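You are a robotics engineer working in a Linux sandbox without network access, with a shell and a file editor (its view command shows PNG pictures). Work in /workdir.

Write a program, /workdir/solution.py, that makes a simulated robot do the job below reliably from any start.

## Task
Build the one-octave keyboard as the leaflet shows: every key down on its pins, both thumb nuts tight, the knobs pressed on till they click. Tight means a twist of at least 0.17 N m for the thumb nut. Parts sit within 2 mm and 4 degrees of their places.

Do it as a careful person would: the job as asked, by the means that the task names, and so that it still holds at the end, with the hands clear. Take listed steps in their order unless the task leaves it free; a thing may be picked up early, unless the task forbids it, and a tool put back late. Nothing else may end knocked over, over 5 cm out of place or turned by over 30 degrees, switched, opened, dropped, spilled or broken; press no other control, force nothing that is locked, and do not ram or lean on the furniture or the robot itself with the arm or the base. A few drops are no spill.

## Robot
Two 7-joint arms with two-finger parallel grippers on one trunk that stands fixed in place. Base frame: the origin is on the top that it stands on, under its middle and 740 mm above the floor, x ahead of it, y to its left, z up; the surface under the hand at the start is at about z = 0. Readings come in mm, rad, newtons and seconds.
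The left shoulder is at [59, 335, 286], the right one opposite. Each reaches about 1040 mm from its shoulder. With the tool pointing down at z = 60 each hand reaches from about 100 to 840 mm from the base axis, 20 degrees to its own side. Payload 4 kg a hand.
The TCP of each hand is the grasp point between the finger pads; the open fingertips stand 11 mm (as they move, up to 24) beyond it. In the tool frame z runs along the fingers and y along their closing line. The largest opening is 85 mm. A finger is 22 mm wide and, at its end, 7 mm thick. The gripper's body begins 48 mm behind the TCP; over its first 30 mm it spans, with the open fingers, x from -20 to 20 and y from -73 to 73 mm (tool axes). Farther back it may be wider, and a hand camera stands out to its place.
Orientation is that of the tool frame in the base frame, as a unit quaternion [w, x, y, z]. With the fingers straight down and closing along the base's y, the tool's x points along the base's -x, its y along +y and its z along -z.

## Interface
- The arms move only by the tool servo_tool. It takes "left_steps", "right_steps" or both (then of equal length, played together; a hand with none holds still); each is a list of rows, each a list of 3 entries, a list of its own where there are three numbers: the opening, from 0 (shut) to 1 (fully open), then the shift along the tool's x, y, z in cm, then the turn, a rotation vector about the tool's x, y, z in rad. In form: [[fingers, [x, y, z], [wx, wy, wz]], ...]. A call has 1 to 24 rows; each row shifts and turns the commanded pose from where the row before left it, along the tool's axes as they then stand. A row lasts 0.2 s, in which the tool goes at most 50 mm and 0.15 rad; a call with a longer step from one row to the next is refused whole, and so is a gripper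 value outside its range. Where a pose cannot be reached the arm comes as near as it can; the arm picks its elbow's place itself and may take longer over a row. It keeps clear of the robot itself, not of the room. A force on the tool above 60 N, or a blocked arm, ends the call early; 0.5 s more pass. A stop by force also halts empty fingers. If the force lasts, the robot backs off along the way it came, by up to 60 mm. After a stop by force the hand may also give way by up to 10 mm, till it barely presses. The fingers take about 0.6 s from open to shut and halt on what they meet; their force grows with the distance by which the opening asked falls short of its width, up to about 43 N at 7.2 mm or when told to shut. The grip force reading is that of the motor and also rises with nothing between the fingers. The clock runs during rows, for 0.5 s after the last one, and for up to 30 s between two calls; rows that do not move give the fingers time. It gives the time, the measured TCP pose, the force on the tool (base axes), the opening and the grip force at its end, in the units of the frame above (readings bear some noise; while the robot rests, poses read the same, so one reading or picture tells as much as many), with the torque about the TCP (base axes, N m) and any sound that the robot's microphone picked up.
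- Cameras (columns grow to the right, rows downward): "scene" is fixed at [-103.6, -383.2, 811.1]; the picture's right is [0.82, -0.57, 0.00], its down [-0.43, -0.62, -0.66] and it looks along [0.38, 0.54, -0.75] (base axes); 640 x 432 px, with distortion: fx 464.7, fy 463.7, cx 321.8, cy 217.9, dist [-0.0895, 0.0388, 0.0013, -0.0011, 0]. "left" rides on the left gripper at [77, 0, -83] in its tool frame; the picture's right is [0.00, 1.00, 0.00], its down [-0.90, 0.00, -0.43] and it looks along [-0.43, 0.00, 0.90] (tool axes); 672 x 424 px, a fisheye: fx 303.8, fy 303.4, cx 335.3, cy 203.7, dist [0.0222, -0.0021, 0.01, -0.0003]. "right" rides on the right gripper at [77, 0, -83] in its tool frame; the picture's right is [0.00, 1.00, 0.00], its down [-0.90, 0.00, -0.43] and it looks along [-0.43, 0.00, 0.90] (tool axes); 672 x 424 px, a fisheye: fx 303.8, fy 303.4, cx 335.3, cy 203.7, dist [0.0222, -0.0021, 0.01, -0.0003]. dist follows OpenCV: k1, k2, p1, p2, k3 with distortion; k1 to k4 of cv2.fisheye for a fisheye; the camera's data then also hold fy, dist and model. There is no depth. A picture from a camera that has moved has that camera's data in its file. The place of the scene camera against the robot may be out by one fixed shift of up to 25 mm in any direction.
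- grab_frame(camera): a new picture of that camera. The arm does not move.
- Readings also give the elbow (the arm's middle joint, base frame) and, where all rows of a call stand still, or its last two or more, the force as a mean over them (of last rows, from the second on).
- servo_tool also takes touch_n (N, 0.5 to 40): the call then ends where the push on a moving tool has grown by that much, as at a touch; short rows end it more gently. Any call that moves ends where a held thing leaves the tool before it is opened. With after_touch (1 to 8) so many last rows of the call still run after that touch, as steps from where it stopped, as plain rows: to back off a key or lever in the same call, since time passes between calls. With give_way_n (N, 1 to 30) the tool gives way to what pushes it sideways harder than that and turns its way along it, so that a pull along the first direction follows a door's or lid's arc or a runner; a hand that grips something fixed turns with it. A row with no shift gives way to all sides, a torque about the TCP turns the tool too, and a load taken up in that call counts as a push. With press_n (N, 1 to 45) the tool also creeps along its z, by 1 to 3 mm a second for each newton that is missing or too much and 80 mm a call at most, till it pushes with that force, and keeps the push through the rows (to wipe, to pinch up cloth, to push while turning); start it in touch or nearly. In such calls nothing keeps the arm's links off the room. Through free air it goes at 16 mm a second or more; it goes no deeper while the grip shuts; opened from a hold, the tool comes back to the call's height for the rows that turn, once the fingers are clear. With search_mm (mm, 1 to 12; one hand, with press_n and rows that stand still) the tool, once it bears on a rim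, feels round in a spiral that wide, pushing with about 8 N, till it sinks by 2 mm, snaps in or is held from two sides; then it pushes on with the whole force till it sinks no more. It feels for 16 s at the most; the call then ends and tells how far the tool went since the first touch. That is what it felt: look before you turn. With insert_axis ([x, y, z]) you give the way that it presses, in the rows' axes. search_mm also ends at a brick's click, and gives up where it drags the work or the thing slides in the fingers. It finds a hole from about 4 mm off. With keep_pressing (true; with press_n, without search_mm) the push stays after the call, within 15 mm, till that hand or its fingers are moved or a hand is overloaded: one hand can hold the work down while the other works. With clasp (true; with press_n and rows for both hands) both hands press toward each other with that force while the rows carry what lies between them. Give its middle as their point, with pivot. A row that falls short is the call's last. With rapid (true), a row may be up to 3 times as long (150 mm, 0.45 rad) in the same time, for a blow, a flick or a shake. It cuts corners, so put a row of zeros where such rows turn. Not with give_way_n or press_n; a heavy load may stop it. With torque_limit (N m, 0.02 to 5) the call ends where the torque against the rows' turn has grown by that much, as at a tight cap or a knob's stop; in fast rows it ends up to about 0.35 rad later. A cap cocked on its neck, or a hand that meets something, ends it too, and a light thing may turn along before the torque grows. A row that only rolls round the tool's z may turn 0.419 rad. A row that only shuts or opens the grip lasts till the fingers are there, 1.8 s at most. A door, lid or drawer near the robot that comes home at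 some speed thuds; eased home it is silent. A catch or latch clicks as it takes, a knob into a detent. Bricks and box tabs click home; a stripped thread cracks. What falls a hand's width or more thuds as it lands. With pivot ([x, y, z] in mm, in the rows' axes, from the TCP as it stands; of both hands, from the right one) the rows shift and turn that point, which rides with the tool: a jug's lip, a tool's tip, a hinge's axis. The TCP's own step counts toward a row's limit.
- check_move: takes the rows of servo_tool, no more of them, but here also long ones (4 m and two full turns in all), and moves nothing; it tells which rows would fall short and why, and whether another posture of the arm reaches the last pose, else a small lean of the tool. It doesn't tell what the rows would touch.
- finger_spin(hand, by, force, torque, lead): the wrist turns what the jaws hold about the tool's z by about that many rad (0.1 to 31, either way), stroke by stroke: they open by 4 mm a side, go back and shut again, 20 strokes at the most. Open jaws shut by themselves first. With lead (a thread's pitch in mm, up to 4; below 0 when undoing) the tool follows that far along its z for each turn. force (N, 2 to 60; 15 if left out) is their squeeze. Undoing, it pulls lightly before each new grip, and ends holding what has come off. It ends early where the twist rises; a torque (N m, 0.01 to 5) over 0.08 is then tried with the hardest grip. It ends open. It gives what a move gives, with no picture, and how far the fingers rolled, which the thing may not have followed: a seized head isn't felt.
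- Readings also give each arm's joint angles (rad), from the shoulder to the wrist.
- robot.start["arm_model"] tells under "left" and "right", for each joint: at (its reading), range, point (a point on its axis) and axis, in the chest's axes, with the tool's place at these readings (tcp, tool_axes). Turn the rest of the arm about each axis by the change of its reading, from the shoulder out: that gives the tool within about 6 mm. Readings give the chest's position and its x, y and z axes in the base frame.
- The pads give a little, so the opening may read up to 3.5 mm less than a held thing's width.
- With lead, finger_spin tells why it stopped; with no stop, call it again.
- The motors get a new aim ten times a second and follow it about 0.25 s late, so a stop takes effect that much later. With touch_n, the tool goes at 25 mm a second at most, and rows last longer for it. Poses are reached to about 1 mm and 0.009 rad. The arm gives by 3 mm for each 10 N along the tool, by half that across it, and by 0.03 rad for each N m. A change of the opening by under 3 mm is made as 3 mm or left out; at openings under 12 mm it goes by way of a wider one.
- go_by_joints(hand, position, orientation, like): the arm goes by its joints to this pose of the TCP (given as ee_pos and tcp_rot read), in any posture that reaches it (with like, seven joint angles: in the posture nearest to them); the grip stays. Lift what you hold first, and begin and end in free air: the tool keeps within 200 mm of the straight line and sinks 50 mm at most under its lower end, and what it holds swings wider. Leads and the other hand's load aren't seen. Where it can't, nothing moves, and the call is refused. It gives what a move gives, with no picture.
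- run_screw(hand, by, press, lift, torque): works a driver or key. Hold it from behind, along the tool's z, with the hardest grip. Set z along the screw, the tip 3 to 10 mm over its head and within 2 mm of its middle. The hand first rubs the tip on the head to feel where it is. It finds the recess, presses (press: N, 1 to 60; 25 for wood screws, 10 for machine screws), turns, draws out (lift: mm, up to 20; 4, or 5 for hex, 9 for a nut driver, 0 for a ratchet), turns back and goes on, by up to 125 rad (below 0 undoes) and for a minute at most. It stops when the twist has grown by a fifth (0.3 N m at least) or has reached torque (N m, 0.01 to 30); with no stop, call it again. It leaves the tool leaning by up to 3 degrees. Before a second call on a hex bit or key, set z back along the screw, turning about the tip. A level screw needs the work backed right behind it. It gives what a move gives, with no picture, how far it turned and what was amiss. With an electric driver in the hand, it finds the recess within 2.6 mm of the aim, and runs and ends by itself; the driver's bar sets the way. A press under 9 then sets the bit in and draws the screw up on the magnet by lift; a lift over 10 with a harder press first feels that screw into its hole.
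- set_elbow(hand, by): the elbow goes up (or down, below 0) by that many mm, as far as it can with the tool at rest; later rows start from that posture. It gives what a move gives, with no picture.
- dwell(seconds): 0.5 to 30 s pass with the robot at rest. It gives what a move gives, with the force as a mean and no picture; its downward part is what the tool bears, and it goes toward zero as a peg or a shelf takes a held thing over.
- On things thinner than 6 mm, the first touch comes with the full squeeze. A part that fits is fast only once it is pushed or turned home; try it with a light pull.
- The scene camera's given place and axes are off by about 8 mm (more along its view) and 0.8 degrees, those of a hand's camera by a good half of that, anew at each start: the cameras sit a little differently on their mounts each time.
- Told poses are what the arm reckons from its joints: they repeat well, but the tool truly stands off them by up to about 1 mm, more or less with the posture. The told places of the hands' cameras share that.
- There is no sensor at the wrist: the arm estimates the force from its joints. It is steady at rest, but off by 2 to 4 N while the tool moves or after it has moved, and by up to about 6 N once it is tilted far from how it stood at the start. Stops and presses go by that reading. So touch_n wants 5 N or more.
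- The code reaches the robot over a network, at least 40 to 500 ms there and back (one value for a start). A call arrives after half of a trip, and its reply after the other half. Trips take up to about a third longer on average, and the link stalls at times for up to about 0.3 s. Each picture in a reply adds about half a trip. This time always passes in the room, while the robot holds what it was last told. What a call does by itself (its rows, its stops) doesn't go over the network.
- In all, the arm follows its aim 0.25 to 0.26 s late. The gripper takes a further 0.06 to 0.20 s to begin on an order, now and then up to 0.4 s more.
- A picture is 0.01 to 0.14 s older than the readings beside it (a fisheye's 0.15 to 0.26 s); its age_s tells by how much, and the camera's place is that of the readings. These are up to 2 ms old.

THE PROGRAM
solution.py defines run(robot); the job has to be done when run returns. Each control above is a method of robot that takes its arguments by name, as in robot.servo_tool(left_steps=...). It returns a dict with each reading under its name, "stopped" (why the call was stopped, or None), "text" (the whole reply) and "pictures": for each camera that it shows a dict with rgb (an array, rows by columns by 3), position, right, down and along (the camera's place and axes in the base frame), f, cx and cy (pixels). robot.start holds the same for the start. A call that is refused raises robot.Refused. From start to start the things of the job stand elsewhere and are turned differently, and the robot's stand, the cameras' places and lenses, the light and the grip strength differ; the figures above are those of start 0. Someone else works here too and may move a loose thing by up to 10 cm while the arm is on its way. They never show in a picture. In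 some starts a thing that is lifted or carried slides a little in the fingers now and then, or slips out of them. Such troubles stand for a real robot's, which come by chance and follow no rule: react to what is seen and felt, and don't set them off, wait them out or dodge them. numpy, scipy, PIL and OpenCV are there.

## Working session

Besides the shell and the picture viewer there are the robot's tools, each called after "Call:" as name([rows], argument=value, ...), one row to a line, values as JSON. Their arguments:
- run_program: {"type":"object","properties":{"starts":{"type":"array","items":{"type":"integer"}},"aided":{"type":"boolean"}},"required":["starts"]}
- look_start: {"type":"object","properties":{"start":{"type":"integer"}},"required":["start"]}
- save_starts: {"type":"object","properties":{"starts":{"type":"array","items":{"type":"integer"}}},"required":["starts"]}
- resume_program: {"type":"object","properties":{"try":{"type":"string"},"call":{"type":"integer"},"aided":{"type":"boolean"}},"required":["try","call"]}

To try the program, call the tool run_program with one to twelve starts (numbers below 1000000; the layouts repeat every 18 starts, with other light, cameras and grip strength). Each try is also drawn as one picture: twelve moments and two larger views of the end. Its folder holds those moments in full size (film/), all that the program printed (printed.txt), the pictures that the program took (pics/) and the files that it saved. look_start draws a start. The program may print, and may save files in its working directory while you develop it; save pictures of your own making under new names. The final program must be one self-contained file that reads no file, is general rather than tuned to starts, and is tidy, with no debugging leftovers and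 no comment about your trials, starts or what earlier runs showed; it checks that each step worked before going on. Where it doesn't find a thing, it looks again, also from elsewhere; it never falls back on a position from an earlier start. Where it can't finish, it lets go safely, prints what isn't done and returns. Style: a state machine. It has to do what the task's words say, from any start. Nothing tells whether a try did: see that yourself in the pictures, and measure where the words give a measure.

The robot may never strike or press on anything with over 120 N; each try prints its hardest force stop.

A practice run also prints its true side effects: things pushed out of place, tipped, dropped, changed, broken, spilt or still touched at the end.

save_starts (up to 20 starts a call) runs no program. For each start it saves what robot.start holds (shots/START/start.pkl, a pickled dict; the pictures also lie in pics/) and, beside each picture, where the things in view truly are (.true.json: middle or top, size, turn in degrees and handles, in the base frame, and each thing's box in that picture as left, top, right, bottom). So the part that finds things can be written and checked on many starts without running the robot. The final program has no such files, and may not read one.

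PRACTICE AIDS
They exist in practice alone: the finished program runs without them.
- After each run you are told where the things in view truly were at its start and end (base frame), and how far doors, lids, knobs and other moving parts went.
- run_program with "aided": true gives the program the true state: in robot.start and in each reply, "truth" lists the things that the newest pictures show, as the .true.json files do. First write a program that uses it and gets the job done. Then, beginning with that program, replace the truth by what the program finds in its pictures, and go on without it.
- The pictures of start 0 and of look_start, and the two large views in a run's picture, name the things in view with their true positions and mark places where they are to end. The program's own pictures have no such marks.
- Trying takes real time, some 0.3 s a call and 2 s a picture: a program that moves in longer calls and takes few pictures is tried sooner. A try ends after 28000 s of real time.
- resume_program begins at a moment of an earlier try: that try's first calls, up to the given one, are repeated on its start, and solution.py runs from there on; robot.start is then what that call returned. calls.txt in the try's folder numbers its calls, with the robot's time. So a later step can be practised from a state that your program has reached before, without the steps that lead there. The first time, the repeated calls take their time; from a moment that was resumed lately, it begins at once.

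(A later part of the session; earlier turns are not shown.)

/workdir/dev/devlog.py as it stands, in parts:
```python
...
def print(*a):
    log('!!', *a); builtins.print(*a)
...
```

Call:
run_program(starts=[307,309,311,313,314,317,318,321,326,333])

```text
start 307: the program ran to its end; ended at 1583 s after 731 calls; force stops 0; side effects: none; picture: runs/023_start307/film.png
truly, at the start (base frame, mm): keyboard case middle [330.0, 80.0, 30.0], turned -90.0 degrees; white piano key middle [388.0, -84.0, 8.0], turned 116.0 degrees; white piano key middle [160.0, 211.0, 8.0], turned 92.0 degrees; white piano key middle [158.0, 400.0, 8.0], turned -97.0 degrees; white piano key middle [269.0, -238.0, 8.0], turned -94.0 degrees; white piano key middle [148.0, -6.0, 8.0], turned -71.0 degrees; white piano key middle [317.0, 351.0, 8.0], turned -84.0 degrees; white piano key middle [180.0, -158.0, 8.0], turned -92.0 degrees; white piano key middle [232.0, 270.0, 8.0], turned -83.0 degrees; black piano key middle [591.0, 360.0, 14.0], turned -106.0 degrees; black piano key middle [448.0, 253.0, 14.0], turned 76.0 degrees; black piano key middle [579.0, 430.0, 14.0], turned 63.0 degrees; black piano key middle [400.0, 449.0, 14.0], turned -151.0 degrees; black piano key middle [475.0, 352.0, 14.0], turned -157.0 degrees; top panel middle [487.0, 82.0, 16.0], turned -91.0 degrees; thumb nut middle [593.0, -214.0, 7.0], turned 10.0 degrees
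truly, at the end (base frame, mm): keyboard case middle [330.0, 80.0, 30.0], turned -90.0 degrees; white piano key middle [313.0, 162.0, 25.0], turned -90.0 degrees; white piano key middle [312.0, 45.0, 25.0], turned -90.0 degrees; white piano key middle [313.0, 21.0, 25.0], turned -90.0 degrees; white piano key middle [312.0, 92.0, 25.0], turned -90.0 degrees; white piano key middle [313.0, 68.0, 25.0], turned -90.0 degrees; white piano key middle [313.0, 139.0, 25.0], turned -90.0 degrees; white piano key middle [313.0, 115.0, 25.0], turned -90.0 degrees; white piano key middle [313.0, -2.0, 25.0], turned -90.0 degrees; black piano key middle [335.0, 56.0, 31.0], turned -90.0 degrees; black piano key middle [335.0, 150.0, 31.0], turned -90.0 degrees; black piano key middle [336.0, 33.0, 31.0], turned -90.0 degrees; black piano key middle [336.0, 80.0, 31.0], turned -90.0 degrees; black piano key middle [335.0, 127.0, 31.0], turned -90.0 degrees; top panel middle [386.0, 80.0, 41.0], turned -90.0 degrees; thumb nut middle [394.0, -16.0, 54.0], turned 24.0 degrees
black key A#: set down, to be gripped anew
panel: it slipped from the fingers
panel: something is in the way of the fingers
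panel: something is in the way of the fingers
panel: drawn into the open

start 309: the program ran to its end; ended at 1528 s after 717 calls; force stops 0; side effects: none; picture: runs/023_start309/film.png
truly, at the start (base frame, mm): keyboard case middle [213.0, 114.0, 30.0], turned 5.0 degrees; white piano key middle [322.0, -126.0, 8.0], turned -94.0 degrees; white piano key middle [184.0, 351.0, 8.0], turned 162.0 degrees; white piano key middle [440.0, 463.0, 8.0], turned 54.0 degrees; white piano key middle [133.0, -221.0, 8.0], turned -110.0 degrees; white piano key middle [300.0, -13.0, 8.0], turned -89.0 degrees; white piano key middle [299.0, 305.0, 8.0], turned -94.0 degrees; white piano key middle [323.0, -205.0, 8.0], turned -67.0 degrees; white piano key middle [369.0, 255.0, 8.0], turned -85.0 degrees; black piano key middle [384.0, 62.0, 14.0], turned 3.0 degrees; black piano key middle [289.0, 397.0, 14.0], turned 120.0 degrees; black piano key middle [479.0, 245.0, 14.0], turned -37.0 degrees; black piano key middle [427.0, 322.0, 14.0], turned -102.0 degrees; black piano key middle [489.0, 389.0, 14.0], turned -92.0 degrees; top panel middle [480.0, 80.0, 16.0], turned -90.0 degrees; thumb nut middle [437.0, -321.0, 7.0], turned 46.0 degrees
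truly, at the end (base frame, mm): keyboard case middle [213.0, 115.0, 30.0], turned 5.0 degrees; white piano key middle [132.0, 91.0, 25.0], turned 4.0 degrees; white piano key middle [250.0, 100.0, 25.0], turned 5.0 degrees; white piano key middle [273.0, 102.0, 25.0], turned 5.0 degrees; white piano key middle [203.0, 96.0, 25.0], turned 5.0 degrees; white piano key middle [156.0, 92.0, 25.0], turned 5.0 degrees; white piano key middle [226.0, 98.0, 25.0], turned 4.0 degrees; white piano key middle [179.0, 95.0, 25.0], turned 5.0 degrees; white piano key middle [296.0, 104.0, 25.0], turned 4.0 degrees; black piano key middle [142.0, 114.0, 31.0], turned 5.0 degrees; black piano key middle [212.0, 120.0, 31.0], turned 4.0 degrees; black piano key middle [166.0, 116.0, 31.0], turned 5.0 degrees; black piano key middle [259.0, 124.0, 31.0], turned 5.0 degrees; black piano key middle [236.0, 122.0, 31.0], turned 5.0 degrees; top panel middle [208.0, 170.0, 41.0], turned 5.0 degrees; thumb nut middle [303.0, 186.0, 54.0], turned 61.0 degrees
white key F: set down, to be gripped anew
white key A: set down, to be gripped anew

start 311: the program ran to its end; ended at 1492 s after 705 calls; force stops 0; side effects: none; picture: runs/023_start311/film.png
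truly, at the start (base frame, mm): keyboard case middle [342.0, -24.0, 30.0], turned -86.0 degrees; white piano key middle [325.0, -224.0, 8.0], turned -89.0 degrees; white piano key middle [312.0, 141.0, 8.0], turned -89.0 degrees; white piano key middle [234.0, 295.0, 8.0], turned 108.0 degrees; white piano key middle [224.0, -348.0, 8.0], turned -100.0 degrees; white piano key middle [327.0, -179.0, 8.0], turned -89.0 degrees; white piano key middle [150.0, 72.0, 8.0], turned -160.0 degrees; white piano key middle [196.0, -289.0, 8.0], turned -85.0 degrees; white piano key middle [285.0, 206.0, 8.0], turned -92.0 degrees; black piano key middle [459.0, 123.0, 14.0], turned -93.0 degrees; black piano key middle [432.0, 200.0, 14.0], turned -87.0 degrees; black piano key middle [477.0, 238.0, 14.0], turned 88.0 degrees; black piano key middle [626.0, 289.0, 14.0], turned 131.0 degrees; black piano key middle [399.0, 315.0, 14.0], turned -112.0 degrees; top panel middle [487.0, -22.0, 16.0], turned -90.0 degrees; thumb nut middle [428.0, -181.0, 7.0], turned -42.0 degrees
truly, at the end (base frame, mm): keyboard case middle [343.0, -24.0, 30.0], turned -86.0 degrees; white piano key middle [319.0, 56.0, 25.0], turned -86.0 degrees; white piano key middle [326.0, -37.0, 25.0], turned -86.0 degrees; white piano key middle [328.0, -84.0, 25.0], turned -86.0 degrees; white piano key middle [324.0, -14.0, 25.0], turned -86.0 degrees; white piano key middle [320.0, 33.0, 25.0], turned -86.0 degrees; white piano key middle [328.0, -60.0, 25.0], turned -86.0 degrees; white piano key middle [323.0, 9.0, 25.0], turned -86.0 degrees; white piano key middle [331.0, -108.0, 25.0], turned -86.0 degrees; black piano key middle [344.0, 46.0, 31.0], turned -86.0 degrees; black piano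 key middle [345.0, 23.0, 31.0], turned -86.0 degrees; black piano key middle [350.0, -47.0, 31.0], turned -86.0 degrees; black piano key middle [352.0, -71.0, 31.0], turned -86.0 degrees; black piano key middle [348.0, -24.0, 31.0], turned -86.0 degrees; top panel middle [398.0, -20.0, 41.0], turned -86.0 degrees; thumb nut middle [413.0, -115.0, 54.0], turned -66.0 degrees
white key F: set down, to be gripped anew
panel: it slipped from the fingers

start 313: the program ran to its end; ended at 1655 s after 727 calls; force stops 0; side effects: none; picture: runs/023_start313/film.png
truly, at the start (base frame, mm): keyboard case middle [338.0, 33.0, 30.0], turned -93.0 degrees; white piano key middle [402.0, -184.0, 8.0], turned 94.0 degrees; white piano key middle [318.0, 219.0, 8.0], turned -97.0 degrees; white piano key middle [308.0, 371.0, 8.0], turned -102.0 degrees; white piano key middle [380.0, -296.0, 8.0], turned -81.0 degrees; white piano key middle [172.0, -6.0, 8.0], turned 178.0 degrees; white piano key middle [324.0, 285.0, 8.0], turned -86.0 degrees; white piano key middle [300.0, -234.0, 8.0], turned 90.0 degrees; white piano key middle [152.0, 139.0, 8.0], turned 20.0 degrees; black piano key middle [567.0, 311.0, 14.0], turned -32.0 degrees; black piano key middle [443.0, 220.0, 14.0], turned -121.0 degrees; black piano key middle [441.0, 399.0, 14.0], turned -173.0 degrees; black piano key middle [464.0, 311.0, 14.0], turned -102.0 degrees; black piano key middle [514.0, 391.0, 14.0], turned -2.0 degrees; top panel middle [480.0, 30.0, 16.0], turned -90.0 degrees; thumb nut middle [301.0, -143.0, 7.0], turned -60.0 degrees
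truly, at the end (base frame, mm): keyboard case middle [338.0, 34.0, 30.0], turned -92.0 degrees; white piano key middle [324.0, 116.0, 25.0], turned -92.0 degrees; white piano key middle [323.0, 93.0, 25.0], turned -92.0 degrees; white piano key middle [318.0, -25.0, 25.0], turned -92.0 degrees; white piano key middle [321.0, 46.0, 25.0], turned -93.0 degrees; white piano key middle [319.0, -1.0, 25.0], turned -92.0 degrees; white piano key middle [319.0, 22.0, 25.0], turned -92.0 degrees; white piano key middle [322.0, 69.0, 25.0], turned -92.0 degrees; white piano key middle [317.0, -48.0, 25.0], turned -92.0 degrees; black piano key middle [341.0, -14.0, 31.0], turned -93.0 degrees; black piano key middle [347.0, 104.0, 31.0], turned -92.0 degrees; black piano key middle [343.0, 33.0, 31.0], turned -92.0 degrees; black piano key middle [345.0, 80.0, 31.0], turned -93.0 degrees; black piano key middle [343.0, 10.0, 31.0], turned -92.0 degrees; top panel middle [394.0, 32.0, 41.0], turned -92.0 degrees; thumb nut middle [406.0, 127.0, 54.0], turned -33.0 degrees
white key F: set down, to be gripped anew
white key A: it slipped from the fingers
white key A: set down, to be gripped anew
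white key A: set down, to be gripped anew

start 314: the program ran to its end; ended at 1486 s after 728 calls; force stops 0; side effects: none; picture: runs/023_start314/film.png
truly, at the start (base frame, mm): keyboard case middle [281.0, -41.0, 30.0], turned -93.0 degrees; white piano key middle [385.0, -342.0, 8.0], turned 180.0 degrees; white piano key middle [203.0, 110.0, 8.0], turned -89.0 degrees; white piano key middle [298.0, 318.0, 8.0], turned -92.0 degrees; white piano key middle [64.0, -129.0, 8.0], turned 172.0 degrees; white piano key middle [134.0, 18.0, 8.0], turned -23.0 degrees; white piano key middle [262.0, 259.0, 8.0], turned -90.0 degrees; white piano key middle [194.0, -287.0, 8.0], turned -90.0 degrees; white piano key middle [275.0, 164.0, 8.0], turned -90.0 degrees; black piano key middle [371.0, 384.0, 14.0], turned -65.0 degrees; black piano key middle [427.0, 193.0, 14.0], turned 80.0 degrees; black piano key middle [502.0, 249.0, 14.0], turned -17.0 degrees; black piano key middle [54.0, 141.0, 14.0], turned -28.0 degrees; black piano key middle [424.0, 270.0, 14.0], turned 69.0 degrees; top panel middle [439.0, 26.0, 16.0], turned -91.0 degrees; thumb nut middle [212.0, -202.0, 7.0], turned -51.0 degrees
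truly, at the end (base frame, mm): keyboard case middle [281.0, -40.0, 30.0], turned -93.0 degrees; white piano key middle [268.0, 43.0, 25.0], turned -93.0 degrees; white piano key middle [266.0, 19.0, 25.0], turned -93.0 degrees; white piano key middle [266.0, -4.0, 25.0], turned -93.0 degrees; white piano key middle [264.0, -28.0, 25.0], turned -93.0 degrees; white piano key middle [263.0, -51.0, 25.0], turned -93.0 degrees; white piano key middle [262.0, -74.0, 25.0], turned -93.0 degrees; white piano key middle [261.0, -98.0, 25.0], turned -93.0 degrees; white piano key middle [259.0, -122.0, 25.0], turned -93.0 degrees; black piano key middle [284.0, -87.0, 31.0], turned -93.0 degrees; black piano key middle [287.0, -41.0, 31.0], turned -93.0 degrees; black piano key middle [289.0, 6.0, 31.0], turned -93.0 degrees; black piano key middle [286.0, -64.0, 31.0], turned -93.0 degrees; black piano key middle [291.0, 30.0, 31.0], turned -93.0 degrees; top panel middle [336.0, -43.0, 41.0], turned -93.0 degrees; thumb nut middle [340.0, -140.0, 54.0], turned -82.0 degrees
white key F: set down, to be gripped anew
black key G#: set down, to be gripped anew
black key A#: set down, to be gripped anew
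black key A#: not as it was seen before

start 317: the program ran to its end; ended at 1364 s after 654 calls; force stops 0; side effects: none; picture: runs/023_start317/film.png
truly, at the start (base frame, mm): keyboard case middle [254.0, -57.0, 30.0], turned -1.0 degrees; white piano key middle [326.0, -221.0, 8.0], turned -96.0 degrees; white piano key middle [307.0, 130.0, 8.0], turned -89.0 degrees; white piano key middle [198.0, 244.0, 8.0], turned 88.0 degrees; white piano key middle [312.0, -342.0, 8.0], turned -99.0 degrees; white piano key middle [308.0, -176.0, 8.0], turned -90.0 degrees; white piano key middle [384.0, 289.0, 8.0], turned 93.0 degrees; white piano key middle [356.0, -281.0, 8.0], turned -96.0 degrees; white piano key middle [309.0, 187.0, 8.0], turned -90.0 degrees; black piano key middle [469.0, 175.0, 14.0], turned -94.0 degrees; black piano key middle [183.0, 112.0, 14.0], turned 42.0 degrees; black piano key middle [341.0, 237.0, 14.0], turned -72.0 degrees; black piano key middle [588.0, 228.0, 14.0], turned 43.0 degrees; black piano key middle [416.0, 82.0, 14.0], turned -17.0 degrees; top panel middle [480.0, -20.0, 16.0], turned -90.0 degrees; thumb nut middle [286.0, 67.0, 7.0], turned 45.0 degrees
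truly, at the end (base frame, mm): keyboard case middle [253.0, -57.0, 30.0], turned -1.0 degrees; white piano key middle [170.0, -74.0, 25.0], turned -1.0 degrees; white piano key middle [288.0, -75.0, 25.0], turned -1.0 degrees; white piano key middle [311.0, -76.0, 25.0], turned -1.0 degrees; white piano key middle [241.0, -75.0, 25.0], turned -1.0 degrees; white piano key middle [264.0, -75.0, 25.0], turned -1.0 degrees; white piano key middle [194.0, -74.0, 25.0], turned -1.0 degrees; white piano key middle [218.0, -74.0, 25.0], turned -1.0 degrees; white piano key middle [335.0, -75.0, 25.0], turned -1.0 degrees; black piano key middle [277.0, -52.0, 31.0], turned 0.0 degrees; black piano key middle [206.0, -50.0, 31.0], turned -1.0 degrees; black piano key middle [253.0, -51.0, 31.0], turned -1.0 degrees; black piano key middle [300.0, -52.0, 31.0], turned -1.0 degrees; black piano key middle [182.0, -50.0, 31.0], turned -1.0 degrees; top panel middle [253.0, -1.0, 41.0], turned -1.0 degrees; thumb nut middle [158.0, 9.0, 54.0], turned -27.0 degrees
black key A#: set down, to be gripped anew

start 318: the program ran to its end; ended at 1353 s after 689 calls; force stops 0; side effects: none; picture: runs/023_start318/film.png
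truly, at the start (base frame, mm): keyboard case middle [280.0, 30.0, 30.0], turned -90.0 degrees; white piano key middle [196.0, -188.0, 8.0], turned -89.0 degrees; white piano key middle [306.0, 174.0, 8.0], turned -88.0 degrees; white piano key middle [200.0, 359.0, 8.0], turned -72.0 degrees; white piano key middle [332.0, -275.0, 8.0], turned -85.0 degrees; white piano key middle [228.0, -129.0, 8.0], turned -83.0 degrees; white piano key middle [255.0, 285.0, 8.0], turned -92.0 degrees; white piano key middle [254.0, -228.0, 8.0], turned -89.0 degrees; white piano key middle [269.0, 216.0, 8.0], turned -87.0 degrees; black piano key middle [131.0, 188.0, 14.0], turned -2.0 degrees; black piano key middle [430.0, 196.0, 14.0], turned -97.0 degrees; black piano key middle [436.0, 359.0, 14.0], turned -51.0 degrees; black piano key middle [505.0, 285.0, 14.0], turned -111.0 degrees; black piano key middle [341.0, 376.0, 14.0], turned 39.0 degrees; top panel middle [438.0, 51.0, 16.0], turned -92.0 degrees; thumb nut middle [350.0, -207.0, 7.0], turned 4.0 degrees
truly, at the end (base frame, mm): keyboard case middle [280.0, 30.0, 30.0], turned -90.0 degrees; white piano key middle [263.0, 112.0, 25.0], turned -90.0 degrees; white piano key middle [263.0, 18.0, 25.0], turned -90.0 degrees; white piano key middle [262.0, -29.0, 25.0], turned -90.0 degrees; white piano key middle [262.0, 42.0, 25.0], turned -90.0 degrees; white piano key middle [262.0, 88.0, 25.0], turned -90.0 degrees; white piano key middle [263.0, -6.0, 25.0], turned -90.0 degrees; white piano key middle [263.0, 65.0, 25.0], turned -90.0 degrees; white piano key middle [263.0, -53.0, 25.0], turned -90.0 degrees; black piano key middle [285.0, -18.0, 31.0], turned -90.0 degrees; black piano key middle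 [285.0, 100.0, 31.0], turned -90.0 degrees; black piano key middle [286.0, 6.0, 31.0], turned -90.0 degrees; black piano key middle [286.0, 77.0, 31.0], turned -90.0 degrees; black piano key middle [286.0, 30.0, 31.0], turned -90.0 degrees; top panel middle [336.0, 30.0, 41.0], turned -90.0 degrees; thumb nut middle [345.0, 125.0, 54.0], turned 27.0 degrees
white key B: set down, to be gripped anew
black key F#: it slipped from the fingers

start 321: the program ran to its end; ended at 1400 s after 704 calls; force stops 0; side effects: none; picture: runs/023_start321/film.png
truly, at the start (base frame, mm): keyboard case middle [343.0, -12.0, 30.0], turned -89.0 degrees; white piano key middle [640.0, -283.0, 8.0], turned 62.0 degrees; white piano key middle [282.0, 134.0, 8.0], turned -91.0 degrees; white piano key middle [235.0, 281.0, 8.0], turned -89.0 degrees; white piano key middle [346.0, -341.0, 8.0], turned -105.0 degrees; white piano key middle [91.0, -159.0, 8.0], turned -45.0 degrees; white piano key middle [311.0, 233.0, 8.0], turned -97.0 degrees; white piano key middle [328.0, -272.0, 8.0], turned -90.0 degrees; white piano key middle [325.0, 178.0, 8.0], turned -91.0 degrees; black piano key middle [479.0, 151.0, 14.0], turned -8.0 degrees; black piano key middle [550.0, 290.0, 14.0], turned 12.0 degrees; black piano key middle [455.0, 236.0, 14.0], turned -63.0 degrees; black piano key middle [457.0, 336.0, 14.0], turned -69.0 degrees; black piano key middle [370.0, 337.0, 14.0], turned -8.0 degrees; top panel middle [480.0, -20.0, 16.0], turned -90.0 degrees; thumb nut middle [435.0, -252.0, 7.0], turned 124.0 degrees
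truly, at the end (base frame, mm): keyboard case middle [344.0, -12.0, 30.0], turned -89.0 degrees; white piano key middle [326.0, -1.0, 25.0], turned -89.0 degrees; white piano key middle [325.0, 46.0, 25.0], turned -89.0 degrees; white piano key middle [327.0, -71.0, 25.0], turned -89.0 degrees; white piano key middle [325.0, 70.0, 25.0], turned -89.0 degrees; white piano key middle [326.0, -48.0, 25.0], turned -89.0 degrees; white piano key middle [326.0, -24.0, 25.0], turned -89.0 degrees; white piano key middle [325.0, 22.0, 25.0], turned -89.0 degrees; white piano key middle [327.0, -94.0, 25.0], turned -89.0 degrees; black piano key middle [350.0, -59.0, 31.0], turned -89.0 degrees; black piano key middle [350.0, -35.0, 31.0], turned -89.0 degrees; black piano key middle [348.0, 58.0, 31.0], turned -89.0 degrees; black piano key middle [348.0, -12.0, 31.0], turned -89.0 degrees; black piano key middle [348.0, 35.0, 31.0], turned -89.0 degrees; top panel middle [399.0, -11.0, 41.0], turned -89.0 degrees; thumb nut middle [406.0, 85.0, 54.0], turned 97.0 degrees
white key C: set down, to be gripped anew
white key F: no longer where it was
white key F: set down, to be gripped anew

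start 326: the program ran to its end; ended at 1990 s after 931 calls; force stops 0; side effects: none; picture: runs/023_start326/film.png
truly, at the start (base frame, mm): keyboard case middle [212.0, -410.0, 30.0], turned 94.0 degrees; white piano key middle [378.0, -482.0, 8.0], turned -164.0 degrees; white piano key middle [311.0, -250.0, 8.0], turned -74.0 degrees; white piano key middle [144.0, -161.0, 8.0], turned 120.0 degrees; white piano key middle [332.0, -718.0, 8.0], turned -113.0 degrees; white piano key middle [303.0, -592.0, 8.0], turned -89.0 degrees; white piano key middle [304.0, -189.0, 8.0], turned -91.0 degrees; white piano key middle [143.0, -683.0, 8.0], turned 175.0 degrees; white piano key middle [375.0, -60.0, 8.0], turned -5.0 degrees; black piano key middle [374.0, -347.0, 14.0], turned -69.0 degrees; black piano key middle [448.0, -234.0, 14.0], turned -80.0 degrees; black piano key middle [439.0, -151.0, 14.0], turned -86.0 degrees; black piano key middle [501.0, -43.0, 14.0], turned -170.0 degrees; black piano key middle [451.0, -117.0, 14.0], turned -93.0 degrees; top panel middle [482.0, -406.0, 16.0], turned -92.0 degrees; thumb nut middle [610.0, -719.0, 7.0], turned 116.0 degrees
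truly, at the end (base frame, mm): keyboard case middle [348.0, -478.0, 30.0], turned 89.0 degrees; white piano key middle [365.0, -560.0, 25.0], turned 89.0 degrees; white piano key middle [366.0, -443.0, 25.0], turned 90.0 degrees; white piano key middle [365.0, -513.0, 25.0], turned 89.0 degrees; white piano key middle [366.0, -490.0, 25.0], turned 89.0 degrees; white piano key middle [365.0, -537.0, 25.0], turned 89.0 degrees; white piano key middle [366.0, -467.0, 25.0], turned 89.0 degrees; white piano key middle [366.0, -420.0, 25.0], turned 90.0 degrees; white piano key middle [367.0, -396.0, 25.0], turned 90.0 degrees; black piano key middle [343.0, -455.0, 31.0], turned 89.0 degrees; black piano key middle [343.0, -478.0, 31.0], turned 89.0 degrees; black piano key middle [342.0, -525.0, 31.0], turned 89.0 degrees; black piano key middle [343.0, -431.0, 31.0], turned 90.0 degrees; black piano key middle [342.0, -549.0, 31.0], turned 89.0 degrees; top panel middle [293.0, -477.0, 41.0], turned 89.0 degrees; thumb nut middle [285.0, -382.0, 54.0], turned 135.0 degrees
white key G: the fingers did not get it
white key B: set down, to be gripped anew
black key F#: something is in the way of the fingers
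black key G#: set down, to be gripped anew
panel: it slipped from the fingers

start 333: the program ran to its end; ended at 1364 s after 659 calls; force stops 0; side effects: none; picture: runs/023_start333/film.png
truly, at the start (base frame, mm): keyboard case middle [275.0, -19.0, 30.0], turned -10.0 degrees; white piano key middle [207.0, -237.0, 8.0], turned -88.0 degrees; white piano key middle [266.0, 130.0, 8.0], turned -102.0 degrees; white piano key middle [486.0, 267.0, 8.0], turned -170.0 degrees; white piano key middle [302.0, -345.0, 8.0], turned -99.0 degrees; white piano key middle [266.0, -180.0, 8.0], turned -90.0 degrees; white piano key middle [420.0, 386.0, 8.0], turned 75.0 degrees; white piano key middle [282.0, -289.0, 8.0], turned -89.0 degrees; white piano key middle [309.0, 187.0, 8.0], turned -90.0 degrees; black piano key middle [436.0, 144.0, 14.0], turned -90.0 degrees; black piano key middle [448.0, 179.0, 14.0], turned -90.0 degrees; black piano key middle [422.0, 249.0, 14.0], turned -163.0 degrees; black piano key middle [154.0, 155.0, 14.0], turned 136.0 degrees; black piano key middle [283.0, 246.0, 14.0], turned -121.0 degrees; top panel middle [459.0, -60.0, 16.0], turned -92.0 degrees; thumb nut middle [531.0, -309.0, 7.0], turned 89.0 degrees
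truly, at the end (base frame, mm): keyboard case middle [275.0, -19.0, 30.0], turned -10.0 degrees; white piano key middle [191.0, -23.0, 25.0], turned -10.0 degrees; white piano key middle [284.0, -39.0, 25.0], turned -10.0 degrees; white piano key middle [330.0, -47.0, 25.0], turned -10.0 degrees; white piano key middle [261.0, -35.0, 25.0], turned -10.0 degrees; white piano key middle [214.0, -27.0, 25.0], turned -10.0 degrees; white piano key middle [307.0, -43.0, 25.0], turned -9.0 degrees; white piano key middle [237.0, -31.0, 25.0], turned -10.0 degrees; white piano key middle [353.0, -51.0, 25.0], turned -10.0 degrees; black piano key middle [230.0, -5.0, 31.0], turned -10.0 degrees; black piano key middle [276.0, -14.0, 31.0], turned -10.0 degrees; black piano key middle [207.0, -2.0, 31.0], turned -10.0 degrees; black piano key middle [322.0, -22.0, 31.0], turned -10.0 degrees; black piano key middle [299.0, -18.0, 31.0], turned -10.0 degrees; top panel middle [284.0, 35.0, 41.0], turned -9.0 degrees; thumb nut middle [192.0, 60.0, 54.0], turned 138.0 degrees
white key A: set down, to be gripped anew
```

```bash
cd /workdir; cmp solution.py tmp/solution_023.py && echo same; ls runs/023_start307 runs/023_start307/film; ls runs/023_start307/pics | tail -6; tail -12 runs/023_start307/calls.txt | cut -c1-220; grep -c . runs/023_*/printed.txt; grep -h "not clearly\|Not done" runs/023_*/printed.txt
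```

```text
same
runs/023_start307:
calls.txt
film
film.png
pics
printed.txt
solution.py

runs/023_start307/film:
00_0s.png
01_35s.png
02_82s.png
03_169s.png
04_244s.png
05_339s.png
06_473s.png
07_653s.png
08_862s.png
09_1150s.png
10_1413s.png
11_1583s.png
779_right.json
779_right.png
782_right.json
782_right.png
786_right.json
786_right.png
720 1557.5 s check_move
721 1559.9 s servo_tool
722 1560.1 s grab_frame
723 1560.5 s check_move
724 1564.1 s servo_tool
725 1564.3 s grab_frame
726 1564.7 s check_move
727 1568.2 s servo_tool
728 1568.5 s grab_frame
729 1570.5 s check_move
730 1576.4 s servo_tool
731 1582.6 s go_by_joints
runs/023_start307/printed.txt:5
runs/023_start309/printed.txt:2
runs/023_start311/printed.txt:2
runs/023_start313/printed.txt:4
runs/023_start314/printed.txt:4
runs/023_start317/printed.txt:1
runs/023_start318/printed.txt:2
runs/023_start321/printed.txt:3
runs/023_start326/printed.txt:5
runs/023_start333/printed.txt:1
```

View /workdir/runs/023_start307/film.png

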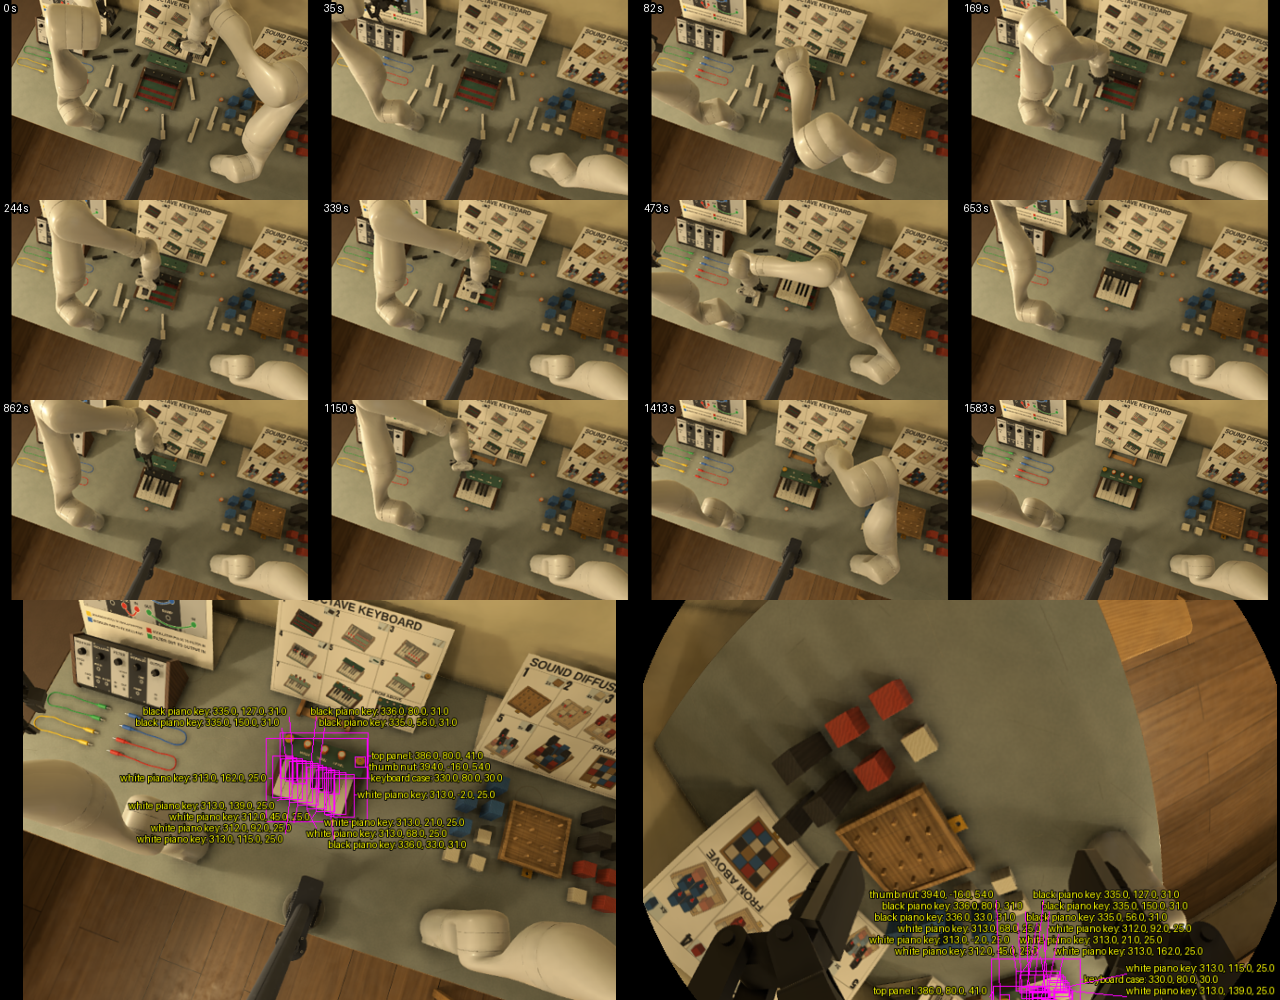

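```bash
cd /workdir; cat runs/023_start307/pics/786_right.json | head -c 900; echo; cat > tmp/m1.py <<'EOF'
import glob,cv2,json,numpy as np,sys
tiles=[]
for d in sorted(glob.glob('/workdir/runs/%s_start*'%sys.argv[1])):
    fs=sorted(glob.glob(d+'/pics/*.png'),key=lambda f:int(f.split('/')[-1].split('_')[0]))[-3:]
    im=cv2.imread(fs[int(sys.argv[2])])[::-1,::-1]
    im=np.ascontiguousarray((255*(im/255)**.8).astype(np.uint8))[20:400,80:592]
    im=np.ascontiguousarray(im); cv2.putText(im,d[-3:],(5,25),0,.8,(0,255,255),2); tiles.append(im)
while len(tiles)%4: tiles.append(0*tiles[0])
cv2.imwrite('/workdir/tmp/a.png',np.vstack([np.hstack(tiles[i:i+4]) for i in range(0,len(tiles),4)]))
EOF
python tmp/m1.py 023 0
```

```text
{"position": [369.4, 78.6, 228.6], "right": [-0.0688, -0.9977, 0.0006], "down": [-0.9017, 0.0625, 0.4279], "along": [-0.427, 0.0289, -0.9038], "f": 303.8, "cx": 335.3, "cy": 203.7, "fy": 303.4, "dist": [0.0222, -0.0021, 0.01, -0.0003], "model": "fisheye", "age_s": 0.253}
```

View /workdir/tmp/a.png

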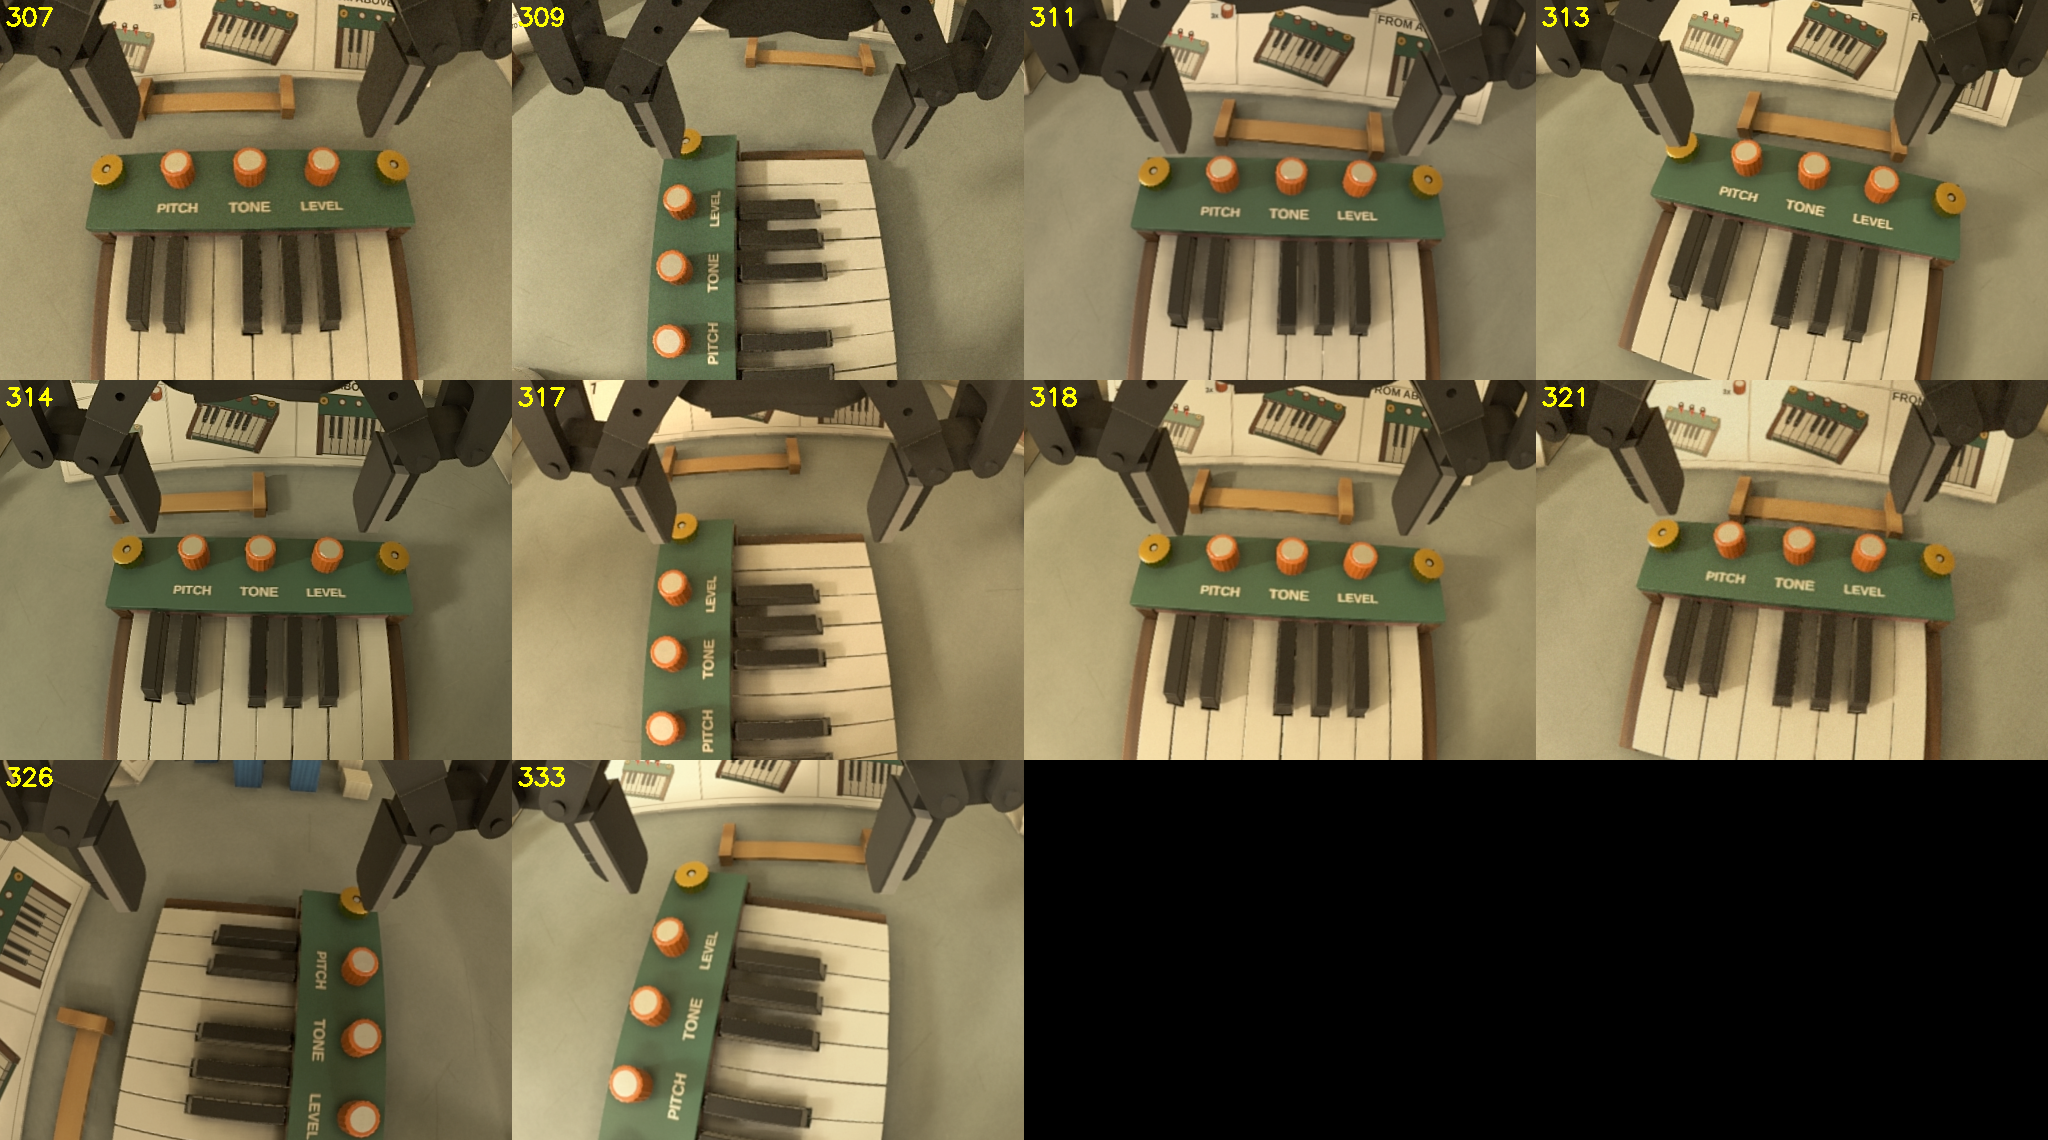

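```bash
cd /workdir; python tmp/m1.py 023 1; python - <<'EOF'
import glob
for d in sorted(glob.glob('/workdir/runs/023_start*')):
    L=[l.split() for l in open(d+'/calls.txt') if l[0].isdigit()]
    names=[l[3] for l in L]
    last=max(i for i,n in enumerate(names) if n=='finger_spin')
    spins=[i for i,n in enumerate(names) if n=='finger_spin']
    groups=[1]
    for a,b in zip(spins,spins[1:]):
        if 'grab_frame' in names[a:b]: groups.append(1)
        else: groups[-1]+=1
    s=''.join({'servo_tool':'s','grab_frame':'|','check_move':'','go_by_joints':'j'}.get(n,'?') for n in names[last+1:])
    print(d[-3:],'spins per nut',groups,'calls between pictures after last spin',[len(x) for x in s.split('|')])
EOF
```

```text
307 spins per nut [6, 6] calls between pictures after last spin [7, 1, 9, 12, 1, 7, 12, 1, 8, 12, 2, 1, 1, 2]
309 spins per nut [6, 6] calls between pictures after last spin [7, 1, 9, 10, 1, 9, 11, 4, 8, 12, 3, 1, 1, 1]
311 spins per nut [6, 6] calls between pictures after last spin [7, 1, 9, 11, 1, 8, 5, 12, 4, 8, 12, 2, 1, 1, 2]
313 spins per nut [6, 6] calls between pictures after last spin [7, 1, 8, 12, 4, 9, 12, 3, 8, 12, 2, 1, 1, 1]
314 spins per nut [6, 6] calls between pictures after last spin [7, 1, 8, 5, 11, 4, 8, 12, 3, 8, 12, 2, 1, 1, 2]
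317 spins per nut [6, 6] calls between pictures after last spin [7, 2, 6, 12, 1, 8, 12, 1, 8, 10, 2, 1, 1, 2]
318 spins per nut [6, 6] calls between pictures after last spin [7, 1, 8, 12, 1, 8, 12, 3, 8, 5, 12, 3, 1, 1, 1]
321 spins per nut [6, 6] calls between pictures after last spin [7, 1, 8, 12, 1, 8, 12, 2, 8, 12, 2, 1, 1, 2]
326 spins per nut [6, 6] calls between pictures after last spin [7, 1, 8, 12, 1, 7, 12, 3, 1, 1, 1, 1, 3, 1, 1, 1, 1, 2, 7, 12, 2, 1, 1, 1]
333 spins per nut [6, 6] calls between pictures after last spin [7, 2, 9, 10, 2, 8, 12, 1, 9, 12, 3, 1, 1, 2]
```

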